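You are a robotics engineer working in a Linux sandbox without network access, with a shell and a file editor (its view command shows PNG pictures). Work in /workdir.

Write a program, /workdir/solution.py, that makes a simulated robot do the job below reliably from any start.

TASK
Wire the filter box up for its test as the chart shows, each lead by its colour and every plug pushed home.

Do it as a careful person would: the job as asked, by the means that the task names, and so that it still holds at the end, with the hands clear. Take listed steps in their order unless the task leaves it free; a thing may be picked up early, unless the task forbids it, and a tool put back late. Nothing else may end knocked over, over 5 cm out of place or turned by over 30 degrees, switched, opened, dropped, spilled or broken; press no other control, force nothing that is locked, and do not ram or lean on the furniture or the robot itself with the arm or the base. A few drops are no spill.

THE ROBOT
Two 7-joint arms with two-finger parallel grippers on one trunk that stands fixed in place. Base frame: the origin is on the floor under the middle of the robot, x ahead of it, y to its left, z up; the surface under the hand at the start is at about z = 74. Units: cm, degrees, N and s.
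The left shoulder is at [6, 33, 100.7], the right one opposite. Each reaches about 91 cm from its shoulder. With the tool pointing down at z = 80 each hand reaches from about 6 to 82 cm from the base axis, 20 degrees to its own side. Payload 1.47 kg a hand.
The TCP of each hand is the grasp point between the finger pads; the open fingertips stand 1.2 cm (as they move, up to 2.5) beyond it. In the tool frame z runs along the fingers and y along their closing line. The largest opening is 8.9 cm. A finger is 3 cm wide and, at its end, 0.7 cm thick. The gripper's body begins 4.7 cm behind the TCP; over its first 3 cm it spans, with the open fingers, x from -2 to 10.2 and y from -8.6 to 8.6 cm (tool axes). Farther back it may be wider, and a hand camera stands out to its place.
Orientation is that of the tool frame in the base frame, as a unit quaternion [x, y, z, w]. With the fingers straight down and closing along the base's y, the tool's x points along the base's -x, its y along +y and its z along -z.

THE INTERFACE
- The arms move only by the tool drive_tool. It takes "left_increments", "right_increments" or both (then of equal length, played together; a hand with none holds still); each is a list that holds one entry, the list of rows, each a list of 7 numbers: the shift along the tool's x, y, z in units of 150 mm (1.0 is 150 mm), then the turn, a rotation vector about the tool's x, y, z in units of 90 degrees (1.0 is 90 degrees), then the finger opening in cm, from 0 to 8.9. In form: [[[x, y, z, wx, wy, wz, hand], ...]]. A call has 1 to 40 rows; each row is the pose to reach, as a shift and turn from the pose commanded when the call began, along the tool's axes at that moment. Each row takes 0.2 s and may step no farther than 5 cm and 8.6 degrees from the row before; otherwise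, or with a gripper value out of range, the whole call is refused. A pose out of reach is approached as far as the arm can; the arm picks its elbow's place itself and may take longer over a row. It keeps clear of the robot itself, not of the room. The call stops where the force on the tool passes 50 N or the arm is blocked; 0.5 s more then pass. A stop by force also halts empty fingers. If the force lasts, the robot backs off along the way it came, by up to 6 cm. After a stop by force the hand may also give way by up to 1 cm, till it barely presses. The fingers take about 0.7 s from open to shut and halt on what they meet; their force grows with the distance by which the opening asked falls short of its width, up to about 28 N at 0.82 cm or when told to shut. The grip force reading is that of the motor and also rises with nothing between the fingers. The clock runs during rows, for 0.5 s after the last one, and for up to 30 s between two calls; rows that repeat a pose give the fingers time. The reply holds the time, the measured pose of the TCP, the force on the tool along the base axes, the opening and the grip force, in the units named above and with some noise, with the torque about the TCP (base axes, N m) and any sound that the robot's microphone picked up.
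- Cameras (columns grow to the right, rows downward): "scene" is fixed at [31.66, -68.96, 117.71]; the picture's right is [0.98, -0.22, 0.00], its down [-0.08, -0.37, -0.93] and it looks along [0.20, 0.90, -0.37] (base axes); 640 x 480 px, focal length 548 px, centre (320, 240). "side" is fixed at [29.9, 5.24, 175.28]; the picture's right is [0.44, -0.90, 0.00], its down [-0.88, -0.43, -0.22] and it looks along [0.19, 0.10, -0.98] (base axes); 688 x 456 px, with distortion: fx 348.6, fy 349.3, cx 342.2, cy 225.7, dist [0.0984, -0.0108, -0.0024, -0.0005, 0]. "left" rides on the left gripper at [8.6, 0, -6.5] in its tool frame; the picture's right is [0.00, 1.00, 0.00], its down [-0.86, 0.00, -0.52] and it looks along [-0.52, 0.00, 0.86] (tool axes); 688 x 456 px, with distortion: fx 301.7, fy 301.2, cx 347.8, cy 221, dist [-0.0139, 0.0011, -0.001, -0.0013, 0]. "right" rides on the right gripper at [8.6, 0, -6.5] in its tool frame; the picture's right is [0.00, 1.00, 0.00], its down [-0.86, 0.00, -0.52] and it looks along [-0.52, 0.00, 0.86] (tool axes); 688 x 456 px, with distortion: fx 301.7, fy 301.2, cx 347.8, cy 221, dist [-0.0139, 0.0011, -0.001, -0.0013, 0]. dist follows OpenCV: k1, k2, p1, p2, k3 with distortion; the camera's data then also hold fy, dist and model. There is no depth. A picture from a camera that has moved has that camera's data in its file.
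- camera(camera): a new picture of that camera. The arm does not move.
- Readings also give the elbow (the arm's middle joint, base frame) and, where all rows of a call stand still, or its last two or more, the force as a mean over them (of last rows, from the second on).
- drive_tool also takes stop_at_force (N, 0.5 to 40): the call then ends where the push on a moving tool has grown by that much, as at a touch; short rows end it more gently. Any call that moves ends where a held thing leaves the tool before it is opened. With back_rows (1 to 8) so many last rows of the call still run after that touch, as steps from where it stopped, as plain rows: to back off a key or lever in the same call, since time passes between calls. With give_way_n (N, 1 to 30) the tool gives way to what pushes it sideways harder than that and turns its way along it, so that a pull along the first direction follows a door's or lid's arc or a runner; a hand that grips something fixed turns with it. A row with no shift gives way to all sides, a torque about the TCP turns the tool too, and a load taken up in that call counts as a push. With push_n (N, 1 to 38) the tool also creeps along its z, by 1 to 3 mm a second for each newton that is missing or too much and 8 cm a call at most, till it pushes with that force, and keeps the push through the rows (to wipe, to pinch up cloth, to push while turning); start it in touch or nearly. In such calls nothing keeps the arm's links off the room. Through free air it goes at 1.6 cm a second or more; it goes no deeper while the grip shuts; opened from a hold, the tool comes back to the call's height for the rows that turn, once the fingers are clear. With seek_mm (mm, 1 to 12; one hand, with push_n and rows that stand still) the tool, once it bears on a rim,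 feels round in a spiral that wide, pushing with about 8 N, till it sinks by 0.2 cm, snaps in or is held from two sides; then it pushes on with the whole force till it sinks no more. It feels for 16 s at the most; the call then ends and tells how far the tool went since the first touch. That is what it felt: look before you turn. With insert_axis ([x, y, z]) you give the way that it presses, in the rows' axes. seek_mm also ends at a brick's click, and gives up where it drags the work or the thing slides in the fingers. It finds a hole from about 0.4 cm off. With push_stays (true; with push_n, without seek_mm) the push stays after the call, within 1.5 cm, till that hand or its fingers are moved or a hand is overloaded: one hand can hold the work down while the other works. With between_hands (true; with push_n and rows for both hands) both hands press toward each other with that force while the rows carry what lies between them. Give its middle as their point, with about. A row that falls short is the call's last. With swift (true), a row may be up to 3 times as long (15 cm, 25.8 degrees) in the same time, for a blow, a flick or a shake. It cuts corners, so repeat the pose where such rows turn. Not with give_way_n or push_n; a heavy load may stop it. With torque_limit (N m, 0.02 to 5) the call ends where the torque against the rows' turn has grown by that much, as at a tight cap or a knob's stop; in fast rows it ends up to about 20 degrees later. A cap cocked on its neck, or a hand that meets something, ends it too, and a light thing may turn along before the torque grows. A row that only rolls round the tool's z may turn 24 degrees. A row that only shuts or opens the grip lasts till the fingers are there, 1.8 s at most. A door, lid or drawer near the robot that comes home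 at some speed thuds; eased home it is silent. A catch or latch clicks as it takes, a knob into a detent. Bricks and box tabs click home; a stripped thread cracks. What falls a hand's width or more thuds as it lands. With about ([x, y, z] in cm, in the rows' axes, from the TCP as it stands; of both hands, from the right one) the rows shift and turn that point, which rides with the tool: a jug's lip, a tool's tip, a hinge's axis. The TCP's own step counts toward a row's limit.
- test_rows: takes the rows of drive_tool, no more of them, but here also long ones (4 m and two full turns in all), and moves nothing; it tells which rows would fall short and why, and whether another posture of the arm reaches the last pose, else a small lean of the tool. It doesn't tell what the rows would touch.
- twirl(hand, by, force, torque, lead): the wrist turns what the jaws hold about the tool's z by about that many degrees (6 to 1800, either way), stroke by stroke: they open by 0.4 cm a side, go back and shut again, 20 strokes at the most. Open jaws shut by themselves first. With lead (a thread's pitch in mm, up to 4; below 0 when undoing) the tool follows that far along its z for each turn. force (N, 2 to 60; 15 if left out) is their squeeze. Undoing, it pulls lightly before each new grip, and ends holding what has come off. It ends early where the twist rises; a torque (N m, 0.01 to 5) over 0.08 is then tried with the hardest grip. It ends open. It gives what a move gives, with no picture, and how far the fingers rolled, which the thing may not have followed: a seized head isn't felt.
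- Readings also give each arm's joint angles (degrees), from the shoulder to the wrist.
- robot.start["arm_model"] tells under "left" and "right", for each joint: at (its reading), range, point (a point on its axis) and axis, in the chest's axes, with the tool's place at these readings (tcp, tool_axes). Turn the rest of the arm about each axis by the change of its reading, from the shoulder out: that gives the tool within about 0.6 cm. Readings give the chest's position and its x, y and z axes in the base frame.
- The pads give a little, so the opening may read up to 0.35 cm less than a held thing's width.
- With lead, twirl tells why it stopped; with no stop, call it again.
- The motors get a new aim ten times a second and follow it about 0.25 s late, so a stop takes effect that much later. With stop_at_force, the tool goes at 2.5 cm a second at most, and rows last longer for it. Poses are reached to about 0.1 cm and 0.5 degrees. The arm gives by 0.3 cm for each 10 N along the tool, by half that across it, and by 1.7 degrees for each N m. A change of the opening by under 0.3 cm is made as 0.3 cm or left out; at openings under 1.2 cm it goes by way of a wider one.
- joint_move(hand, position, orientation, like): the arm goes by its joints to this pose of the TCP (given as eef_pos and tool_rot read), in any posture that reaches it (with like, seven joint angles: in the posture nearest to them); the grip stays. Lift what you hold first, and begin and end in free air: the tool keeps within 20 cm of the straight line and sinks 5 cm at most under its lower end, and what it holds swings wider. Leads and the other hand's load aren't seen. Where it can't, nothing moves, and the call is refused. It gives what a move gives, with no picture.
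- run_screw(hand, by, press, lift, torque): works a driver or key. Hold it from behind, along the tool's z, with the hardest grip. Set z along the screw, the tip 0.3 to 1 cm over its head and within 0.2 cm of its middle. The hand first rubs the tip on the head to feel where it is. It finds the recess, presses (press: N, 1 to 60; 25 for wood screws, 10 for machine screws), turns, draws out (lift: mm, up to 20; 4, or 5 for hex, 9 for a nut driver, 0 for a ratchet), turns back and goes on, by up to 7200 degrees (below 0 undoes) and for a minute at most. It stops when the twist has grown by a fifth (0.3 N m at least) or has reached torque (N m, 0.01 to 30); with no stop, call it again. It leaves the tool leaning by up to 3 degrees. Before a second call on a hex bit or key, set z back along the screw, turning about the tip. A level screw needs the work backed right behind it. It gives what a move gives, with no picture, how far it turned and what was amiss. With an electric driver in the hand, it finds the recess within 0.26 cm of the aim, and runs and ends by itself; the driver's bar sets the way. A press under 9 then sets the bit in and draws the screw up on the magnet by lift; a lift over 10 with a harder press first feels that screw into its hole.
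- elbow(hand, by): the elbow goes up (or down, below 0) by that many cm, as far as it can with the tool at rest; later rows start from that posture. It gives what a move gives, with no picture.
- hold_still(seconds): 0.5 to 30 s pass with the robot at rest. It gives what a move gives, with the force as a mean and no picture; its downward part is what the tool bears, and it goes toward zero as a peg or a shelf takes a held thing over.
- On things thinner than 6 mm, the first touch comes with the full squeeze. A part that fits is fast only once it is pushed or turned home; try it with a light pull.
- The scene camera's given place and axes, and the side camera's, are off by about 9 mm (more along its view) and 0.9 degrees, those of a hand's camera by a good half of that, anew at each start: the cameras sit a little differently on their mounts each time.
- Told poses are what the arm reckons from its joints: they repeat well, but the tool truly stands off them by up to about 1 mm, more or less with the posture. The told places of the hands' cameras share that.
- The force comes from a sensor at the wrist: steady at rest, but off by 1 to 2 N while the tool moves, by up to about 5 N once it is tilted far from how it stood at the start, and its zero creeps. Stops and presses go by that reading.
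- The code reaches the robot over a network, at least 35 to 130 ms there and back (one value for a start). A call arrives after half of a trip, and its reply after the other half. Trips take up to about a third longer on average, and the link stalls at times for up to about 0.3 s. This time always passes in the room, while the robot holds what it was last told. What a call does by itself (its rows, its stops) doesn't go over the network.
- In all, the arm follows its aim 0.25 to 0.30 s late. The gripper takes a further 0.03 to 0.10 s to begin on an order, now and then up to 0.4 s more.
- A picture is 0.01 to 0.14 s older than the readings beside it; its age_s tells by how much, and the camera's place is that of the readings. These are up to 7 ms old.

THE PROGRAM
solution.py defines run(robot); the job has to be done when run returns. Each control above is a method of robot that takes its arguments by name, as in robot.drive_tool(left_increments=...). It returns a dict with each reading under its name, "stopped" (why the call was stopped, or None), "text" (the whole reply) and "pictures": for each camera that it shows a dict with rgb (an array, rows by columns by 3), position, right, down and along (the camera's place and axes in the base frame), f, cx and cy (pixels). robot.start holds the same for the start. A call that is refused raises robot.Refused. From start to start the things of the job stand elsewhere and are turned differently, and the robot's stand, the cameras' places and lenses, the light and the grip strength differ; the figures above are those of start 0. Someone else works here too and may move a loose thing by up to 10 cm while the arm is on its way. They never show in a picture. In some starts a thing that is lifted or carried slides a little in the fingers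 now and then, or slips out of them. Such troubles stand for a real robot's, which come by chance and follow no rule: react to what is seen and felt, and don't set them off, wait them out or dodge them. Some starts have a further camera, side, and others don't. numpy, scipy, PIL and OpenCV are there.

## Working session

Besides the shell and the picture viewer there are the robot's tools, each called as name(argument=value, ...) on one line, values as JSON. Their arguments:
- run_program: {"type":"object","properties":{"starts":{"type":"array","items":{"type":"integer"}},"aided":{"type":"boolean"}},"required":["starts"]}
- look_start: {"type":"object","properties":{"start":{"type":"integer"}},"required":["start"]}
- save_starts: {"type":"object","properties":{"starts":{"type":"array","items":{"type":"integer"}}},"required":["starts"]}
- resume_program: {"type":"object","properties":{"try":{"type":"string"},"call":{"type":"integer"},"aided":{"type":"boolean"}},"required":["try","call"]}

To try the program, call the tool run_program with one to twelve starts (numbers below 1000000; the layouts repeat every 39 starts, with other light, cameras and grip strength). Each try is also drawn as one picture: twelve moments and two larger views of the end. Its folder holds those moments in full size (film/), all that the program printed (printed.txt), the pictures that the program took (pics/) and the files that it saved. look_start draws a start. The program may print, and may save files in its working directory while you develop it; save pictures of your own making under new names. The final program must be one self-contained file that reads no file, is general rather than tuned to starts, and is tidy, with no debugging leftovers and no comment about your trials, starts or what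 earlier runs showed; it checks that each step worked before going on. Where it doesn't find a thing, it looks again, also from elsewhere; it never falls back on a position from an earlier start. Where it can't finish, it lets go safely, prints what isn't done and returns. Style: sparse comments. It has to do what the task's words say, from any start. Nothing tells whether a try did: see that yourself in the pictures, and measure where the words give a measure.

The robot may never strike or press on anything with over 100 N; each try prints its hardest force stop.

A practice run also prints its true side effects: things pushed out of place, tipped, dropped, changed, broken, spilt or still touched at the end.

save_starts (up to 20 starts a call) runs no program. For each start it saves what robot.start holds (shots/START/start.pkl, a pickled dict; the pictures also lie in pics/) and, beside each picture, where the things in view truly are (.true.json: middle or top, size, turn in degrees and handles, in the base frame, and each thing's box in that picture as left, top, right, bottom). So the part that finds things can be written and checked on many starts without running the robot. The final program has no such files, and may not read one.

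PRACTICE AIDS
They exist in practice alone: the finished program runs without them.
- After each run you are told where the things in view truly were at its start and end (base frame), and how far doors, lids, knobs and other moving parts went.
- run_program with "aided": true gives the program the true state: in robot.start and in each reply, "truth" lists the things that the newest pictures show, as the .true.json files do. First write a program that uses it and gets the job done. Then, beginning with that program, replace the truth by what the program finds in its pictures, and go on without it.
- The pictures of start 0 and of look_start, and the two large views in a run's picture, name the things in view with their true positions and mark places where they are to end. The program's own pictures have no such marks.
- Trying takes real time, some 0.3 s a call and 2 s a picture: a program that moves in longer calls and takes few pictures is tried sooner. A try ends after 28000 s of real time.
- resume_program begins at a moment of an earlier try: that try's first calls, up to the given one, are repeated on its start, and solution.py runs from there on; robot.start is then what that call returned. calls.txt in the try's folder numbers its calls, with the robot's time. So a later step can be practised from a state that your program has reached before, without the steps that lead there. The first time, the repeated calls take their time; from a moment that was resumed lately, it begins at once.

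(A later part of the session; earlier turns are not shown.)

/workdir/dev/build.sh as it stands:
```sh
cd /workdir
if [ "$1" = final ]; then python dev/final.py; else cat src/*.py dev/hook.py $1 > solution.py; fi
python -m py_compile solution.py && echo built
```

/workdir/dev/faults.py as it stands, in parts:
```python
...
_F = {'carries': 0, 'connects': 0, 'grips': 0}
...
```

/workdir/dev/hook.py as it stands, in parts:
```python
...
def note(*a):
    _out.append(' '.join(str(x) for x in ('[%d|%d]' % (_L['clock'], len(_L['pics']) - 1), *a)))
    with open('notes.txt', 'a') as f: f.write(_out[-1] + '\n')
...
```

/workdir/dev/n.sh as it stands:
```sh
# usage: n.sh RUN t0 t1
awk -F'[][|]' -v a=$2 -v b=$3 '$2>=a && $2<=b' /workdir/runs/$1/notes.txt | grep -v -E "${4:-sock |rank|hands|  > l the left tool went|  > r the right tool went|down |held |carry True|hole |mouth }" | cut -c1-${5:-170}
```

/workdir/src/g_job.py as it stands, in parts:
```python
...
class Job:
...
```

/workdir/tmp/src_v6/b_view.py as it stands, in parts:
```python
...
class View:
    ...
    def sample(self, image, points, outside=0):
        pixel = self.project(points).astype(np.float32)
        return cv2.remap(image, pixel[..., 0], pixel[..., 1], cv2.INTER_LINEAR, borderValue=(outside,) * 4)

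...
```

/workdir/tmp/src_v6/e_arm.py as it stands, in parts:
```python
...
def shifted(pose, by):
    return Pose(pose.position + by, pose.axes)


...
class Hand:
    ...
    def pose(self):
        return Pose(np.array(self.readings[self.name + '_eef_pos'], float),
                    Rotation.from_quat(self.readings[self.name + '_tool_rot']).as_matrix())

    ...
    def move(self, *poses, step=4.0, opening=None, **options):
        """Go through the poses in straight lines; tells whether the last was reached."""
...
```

View /workdir/runs/036_start2032/film.png

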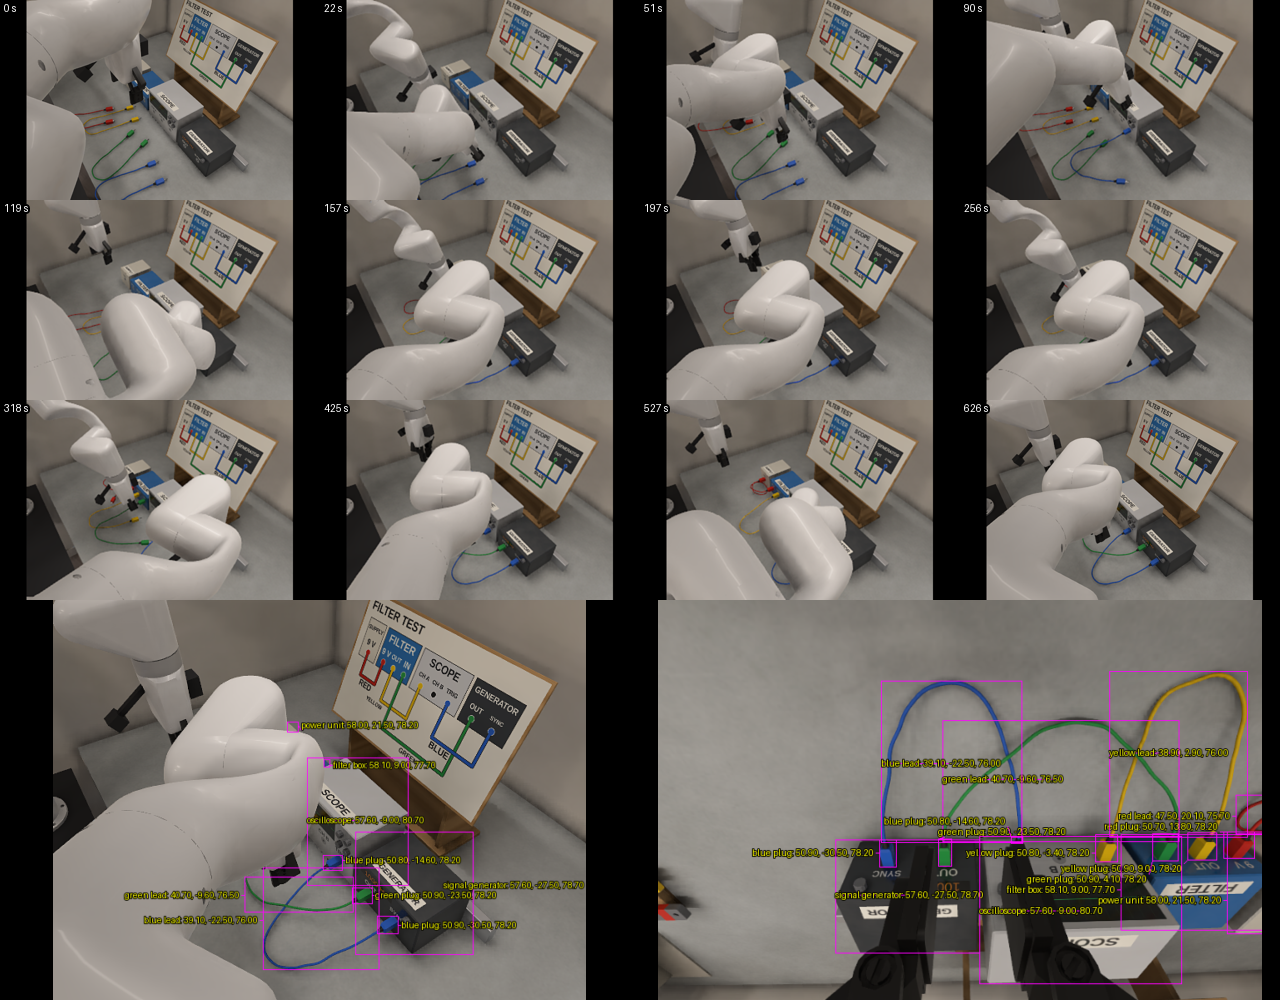

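```bash
cd /workdir; bash dev/n.sh 036_start2032 55 480 'loose|rank|hands|travel|hover|hole|held|carry' 170 | head -120
```

```text
[59|18] grip c0.0 turn 0 open 2.8 behind 1.9 screened 0 firm 1
[64|18] down [0.03 0.02 0.01] [-0.3  0.6  0.6]
[66|19] shut w1.40 [-1.99  0.01  2.92] behind 2.05 [ 41.   -21.58  74.7 ] y-10 p-0.7 m0.84 
[78|20] mouth True 0.42 [-0.98  0.06 -0.07] [-1.6 -0.3 -0.9]
[82|20] push 1.69 [ 0.29  0.05 -0.12] [-0.8 -1.1 -0.8] heard: snap
[91|21] == ('generator', 'SYNC') blue [ 39.5 -29.4  74.7] -37 right ('generator', 'SYNC')
[96|22] grip c0.0 turn 0 open 2.8 behind 1.9 screened 0 firm 1
[101|22] down [0.03 0.   0.01] [-0.3  0.3  0.3]
[103|23] shut w1.40 [-1.79  0.02  2.89] behind 1.84 [ 39.59 -29.31  74.68] y-36 p-1.2 m0.86 
[115|24] mouth False 0.28 [-1.12  0.02 -0.01] [ 0.1 -0.2  0. ]
[119|24] seek 1.65 [ 0.25 -0.02  0.14] [-0.4 -0.1 -1.1] heard: snap
[127|25] == ('filter', '9V') red [36.8  4.  74.7] -17 left ('filter', '9V')
[131|26] grip c0.0 turn 0 open 2.4 behind 1.9 screened 0 firm 1
[137|26] down [ 0.08 -0.01  0.06] [-0.4  0.  -0.1]
[139|27] shut w1.40 [-1.76  0.    2.93] behind 1.82 [36.87  4.06 74.69] y-16 p-1.1 m0.87 
[154|28] mouth True 0.35 [-0.65  0.02 -0.07] [-4.1  1.   1.7]
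[157|28] push 1.23 [ 0.23  0.04 -0.05] [-1.8  1.2  1. ] heard: snap
[166|29] == ('supply', '9V') red [45.4  9.7 74.7] -55 left ('supply', '9V')
[198|32] solid [45.45  9.72 74.58] y-54 p-3.8 m0.85 
[198|32] grip c1.7 turn 0 open 2.4 behind 0.5 screened 0 firm 0
[204|32] down [ 0.04 -0.01  0.03] [-0.2 -0.1  0. ]
[210|32] drag [-1.3  7.8  0.1] 0.2 [ 0.  -0.6  0.1]
[212|33] regrip 0.5 -0.4 [43.8  17.32 74.71] y-66 p0.0 m0.60 
[221|33] NOT YET ('supply', '9V')
[228|34] == ('filter', 'OUT') yellow [47.6  6.5 74.7] -11 left ('filter', 'OUT')
[243|37] solid [47.65  6.5  74.55] y-11 p-2.1 m0.92 
[243|37] grip c0.0 turn 0 open 2.8 behind 1.9 screened 0 firm 1
[248|37] down [ 0.02 -0.1  -0.02] [-0.1  0.1  0. ]
[250|38] shut w1.40 [-2.09 -0.01  3.07] behind 2.18 [47.9   6.44 74.57] y-11 p-0.7 m0.83 
[260|39] mouth True 0.39 [-1.01 -0.02 -0.1 ] [-1.5 -0.2 -0.9]
[264|39] push 1.67 [ 0.27 -0.06 -0.11] [-0.4 -1.4 -1.4] heard: snap
[273|40] == ('filter', 'IN') green [41.1 -5.1 74.7] 16 left ('filter', 'IN')
[279|41] grip c0.0 turn 0 open 2.8 behind 1.9 screened 0 firm 1
[285|41] down [ 0.05 -0.09  0.05] [-0.4  0.   0.1]
[287|42] shut w1.40 [-1.9  -0.03  2.97] behind 1.97 [41.19 -5.2  74.68] y16 p-1.1 m0.91 
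[301|43] mouth True 0.3 [-1.1  -0.01 -0.07] [-4.1 -0.1 -1.2]
[304|43] push 1.35 [-0.05 -0.02 -0.05] [-1.6  0.6 -0.9] heard: snap
[313|44] == ('scope', 'CH A') yellow [46.2 -0.5 74.7] -11 left ('scope', 'CH A')
[317|45] grip c0.0 turn 0 open 2.8 behind 1.9 screened 0 firm 1
[322|45] down [ 0.01 -0.04  0.11] [-0.3  0.  -0.2]
[324|46] shut w1.40 [-1.89 -0.02  3.02] behind 1.98 [46.26 -0.64 74.69] y-11 p-1.0 m0.87 
[334|47] mouth True 0.33 [-1.07  0.02 -0.06] [-2.9  1.3  1.6]
[338|47] push 1.39 [-0.01 -0.04 -0.01] [-1.9 -0.2  0.9] heard: snap
[347|48] == ('generator', 'OUT') green [ 43.5 -12.9  74.7] -31 right ('generator', 'OUT')
[364|51] solid [ 43.38 -12.98  74.66] y-31 p-3.1 m0.90 
[364|51] grip c0.0 turn 0 open 2.8 behind 1.9 screened 0 firm 1
[369|51] down [0.03 0.03 0.02] [-0.1  0.3  0.8]
[371|52] shut w1.40 [-1.73 -0.04  2.92] behind 1.79 [ 43.37 -12.86  74.7 ] y-31 p-1.8 m0.83 
[385|53] mouth False -0.03 [-1.43  0.03  0.01] [-0.3 -0.2  0.6]
[388|53] seek 1.41 [0.01 0.1  0.24] [ 0.4  1.4 -1.1] heard: snap
[397|54] == ('supply', '9V') red [41.5 14.4 74.7] -137 left ('supply', '9V')
[427|57] solid [41.42 14.38 74.61] y-137 p-4.9 m0.88 
[427|57] grip c2.2 turn 25 open 4.5 behind -0.5 screened 0 firm 0
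[433|57] down [-0.03 -0.06 -0.05] [-0.1 -0.2  0. ]
[438|57] drag [-4.6  4.   0.2] 0.2 [ 0.2  0.  -0.1]
[440|58] regrip -0.7 1.3 [37.69 18.19 74.71] y-88 p0.0 m0.61 
[445|59] shut w1.45 [0.77 0.32 2.29] behind -0.78 [38.08 20.91 74.65] y-97 p-2.5 m0.84 
[446|60] regrip -0.7 -0.5 [37.25 20.88 74.71] y-145 p0.0 m0.93 
[450|61] shut w1.45 [0.39 0.18 2.4 ] behind -0.39 [39.18 22.28 74.66] y-112 p-2.2 m0.93 
[459|61] NOT YET ('supply', '9V')
[464|62] == ('supply', '9V') red [36.6 22.7 74.7] -169 left ('supply', '9V')
[470|63] grip c0.3 turn -12 open 3.5 behind 1.9 screened 0 firm 1
[476|63] down [ 0.04 -0.04  0.03] [0.3 0.1 0.3]
[478|64] shut w1.40 [-2.02  0.15  2.94] behind 2.08 [36.29 22.62 74.69] y179 p-1.1 m0.77 
```

```bash
cd /workdir; cat >> dev/faults.py <<'E'


_push0, _run2 = Job.push, run
def _push1(self, hand, seat, ahead, pin):
    _F['pushes'] = _F.get('pushes', 0) + 1
    if _F['pushes'] in _F['weak']:
        hand.move(shifted(seat, -(pin + 0.6) * ahead), step=0.5, stop_at_force=8)
        hand.heard = ''
        hand.move(shifted(seat, -_F['rng'].uniform(0.1, 0.5) * ahead), step=0.12, stop_at_force=_F['rng'].uniform(6, 11))
        d = (hand.pose.position - seat.position) @ ahead + pin
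        note('FAULT weak', round(d, 2), hand.heard)
        return d
    return _push0(self, hand, seat, ahead, pin)
Job.push = _push1
def run(robot):
    _F['weak'] = _rnd.Random(int(np.asarray(robot.start['pictures']['left']['rgb'], float).sum())).sample(range(1, 9), 2)
    _run2(robot)
E
bash dev/build.sh dev/faults.py; cat dev/hook.py | head -70; cat dev/final.py
```

```text
built


# ---- development hooks
import pickle as _pk, time as _tm, traceback as _tb
_L = {'pics': [], 'truth': None, 'clock': 0}
np.set_printoptions(precision=2, suppress=True, linewidth=200, legacy='1.25')
_TN={'supply':'power unit','filter':'filter box','scope':'oscilloscope','generator':'signal generator'}
_out = []
def note(*a):
    _out.append(' '.join(str(x) for x in ('[%d|%d]' % (_L['clock'], len(_L['pics']) - 1), *a)))
    with open('notes.txt', 'a') as f: f.write(_out[-1] + '\n')
def note_socket(key, seated, match, gap, aside): note('sock', key, seated, 'm%.2f gap %.2f aside %.2f' % (match, gap, aside))
def note_grip(S, g):
    note('grip c%.1f turn %d open %.1f behind %.1f screened %d firm %d' % (g.cost, g.yaw - S.plug.yaw, g.opening, g.behind, g.screened, g.firm))
    if g.cost > 0.3:
        im = np.full(S.maps['own'].shape + (3,), 255, np.uint8)
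        for n, c in (('leads', (200, 200, 120)), ('cord', (120, 220, 120)), ('raised', (0, 0, 255)), ('plugs', (90, 90, 90)), ('own', (0, 140, 0))):
            im[S.maps[n] < 0.01] = c
        im = cv2.resize(im, (456, 456), interpolation=0); k = 456 / len(S.maps['own'])
        tip = g.pose.position + FINGER_REACH * g.pose.axes[:, 2]
        for c in S.cells(S.fingertips(tip[None], g.yaw, g.opening)[0]): cv2.circle(im, tuple(int(k * (v + 0.5)) for v in c), 1, (255, 0, 0), -1)
        cv2.imwrite('map%d.png' % (len(_L['pics']) - 1), im)
def trace(hand, reply):
    _L['clock'] = reply['clock']
    x = [l[:170] for l in reply['text'].split('\n') if not l.startswith(('left_', 'right_', 'left j', 'right j', 'chest', 'clock')) and l.strip() and not l.startswith(('heard: snap', 'stopped in row', 'stops so far')) or 'stopped' in l and 'as much as was asked' not in l]
    if hand.name == 'left' and reply['left_elbow'][1] > hand.arm.elbow_room + 1: x.append('ELBOW %.1f > %.1f' % (reply['left_elbow'][1], hand.arm.elbow_room))
    if x: note('  >', hand.name[0], ' / '.join(x))
def _tplugs(col):
    out = []
    for t in _L['truth'] or []:
        if t['name'] == col + ' plug' and 'yaw' in t:
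            ax = frame(t['yaw'] + 90); p = Plug(col, np.array(t['centre']) + (1.4 if col == 'red' else 1.2) * ax[:, 0], ax); p.tilt = t.get('tilt'); out.append(p)
    return out
def _cmp(p):
    T = _tplugs(p.colour)
    if not T: return ''
    t = min(T, key=lambda t: np.linalg.norm(t.middle - p.middle))
    return 'err %s %d tilt %s' % (((p.face - t.face) @ t.axes).round(2), wrap(p.yaw - t.yaw), t.tilt)
def note_plug(tag, p):
    note(tag, None) if p is None else note(tag, p.face.round(2), 'y%d p%.1f m%.2f' % (p.yaw, p.pitch, p.match), _cmp(p))
def note_loose(job):
    note('loose', ' '.join('%s(%.0f,%.0f,%d)' % (c[0], *p.face[:2], p.yaw) for c in HUES for p in job.loose[c]))
def note_boxes(job, only=None):
    for n, b in job.boxes.items():
        if only not in (None, n): continue
        e = ''
        for t in _L['truth'] or []:
            if t['name'] == _TN[n]:
                yaw = t['yaw'] + 90; f = np.array(t['centre']) - (6.0 if t['size'][1] < 12.5 else 5.55) * heading(yaw)
                e = 'err %s %.1f' % ((b.front - f)[:2].round(2), b.yaw - yaw)
        note('box', n, b.front.round(2), round(b.yaw, 1), e)
_look = Hand.look
def _look2(self):
    r = self.robot.camera(camera=self.name); p = dict(r['pictures'][self.name])
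    _L['truth'] = r.get('truth')
    for t in _L['truth'] or []:
        if 'lead' in t['name'] and 'centre' in t:
            o = _L.setdefault('was', {}).get(t['name'])
            if o and np.linalg.norm(np.subtract(o['centre'], t['centre'])) > 2.0 and t['name'].split()[0] != _L.get('colour'):
                note('TRUTH lead', t['name'], np.subtract(t['centre'], o['centre']).round(1))
            _L['was'][t['name']] = t
        if 'plug' not in t['name'] and 'lead' not in t['name'] and 'centre' in t:
            o = _L.setdefault('was', {}).get(t['name'])
            if o and (np.linalg.norm(np.subtract(o['centre'], t['centre'])) > 0.35 or abs(o.get('yaw', 0) - t.get('yaw', 0)) > 1.5):
                note('TRUTH moved', t['name'], np.subtract(t['centre'], o['centre']).round(1), o.get('yaw'), t.get('yaw'))
            _L['was'][t['name']] = t
    v = View(p, self.mount, self.white, self.fingers())
    p.pop('rgb'); p.update(cam=self.name, truth=_L['truth'], pose=tuple(self.pose), mount=self.mount, white=self.white, w=self.width)
    _L['pics'].append(p)
    return v
import glob, re
s = ''.join(open(f).read() for f in sorted(glob.glob('/workdir/src/*.py')))
s = ''.join(l for l in s.splitlines(True) if not l.rstrip().endswith('#D'))
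s = re.sub(r'\n\n\n(?= )', '\n\n', s)
s = re.sub(r'\n{4,}', '\n\n\n', s).rstrip() + '\n'
assert 'note(' not in s.replace('_note(', '') and 'trace(' not in s
open('/workdir/solution.py', 'w').write(s)
```

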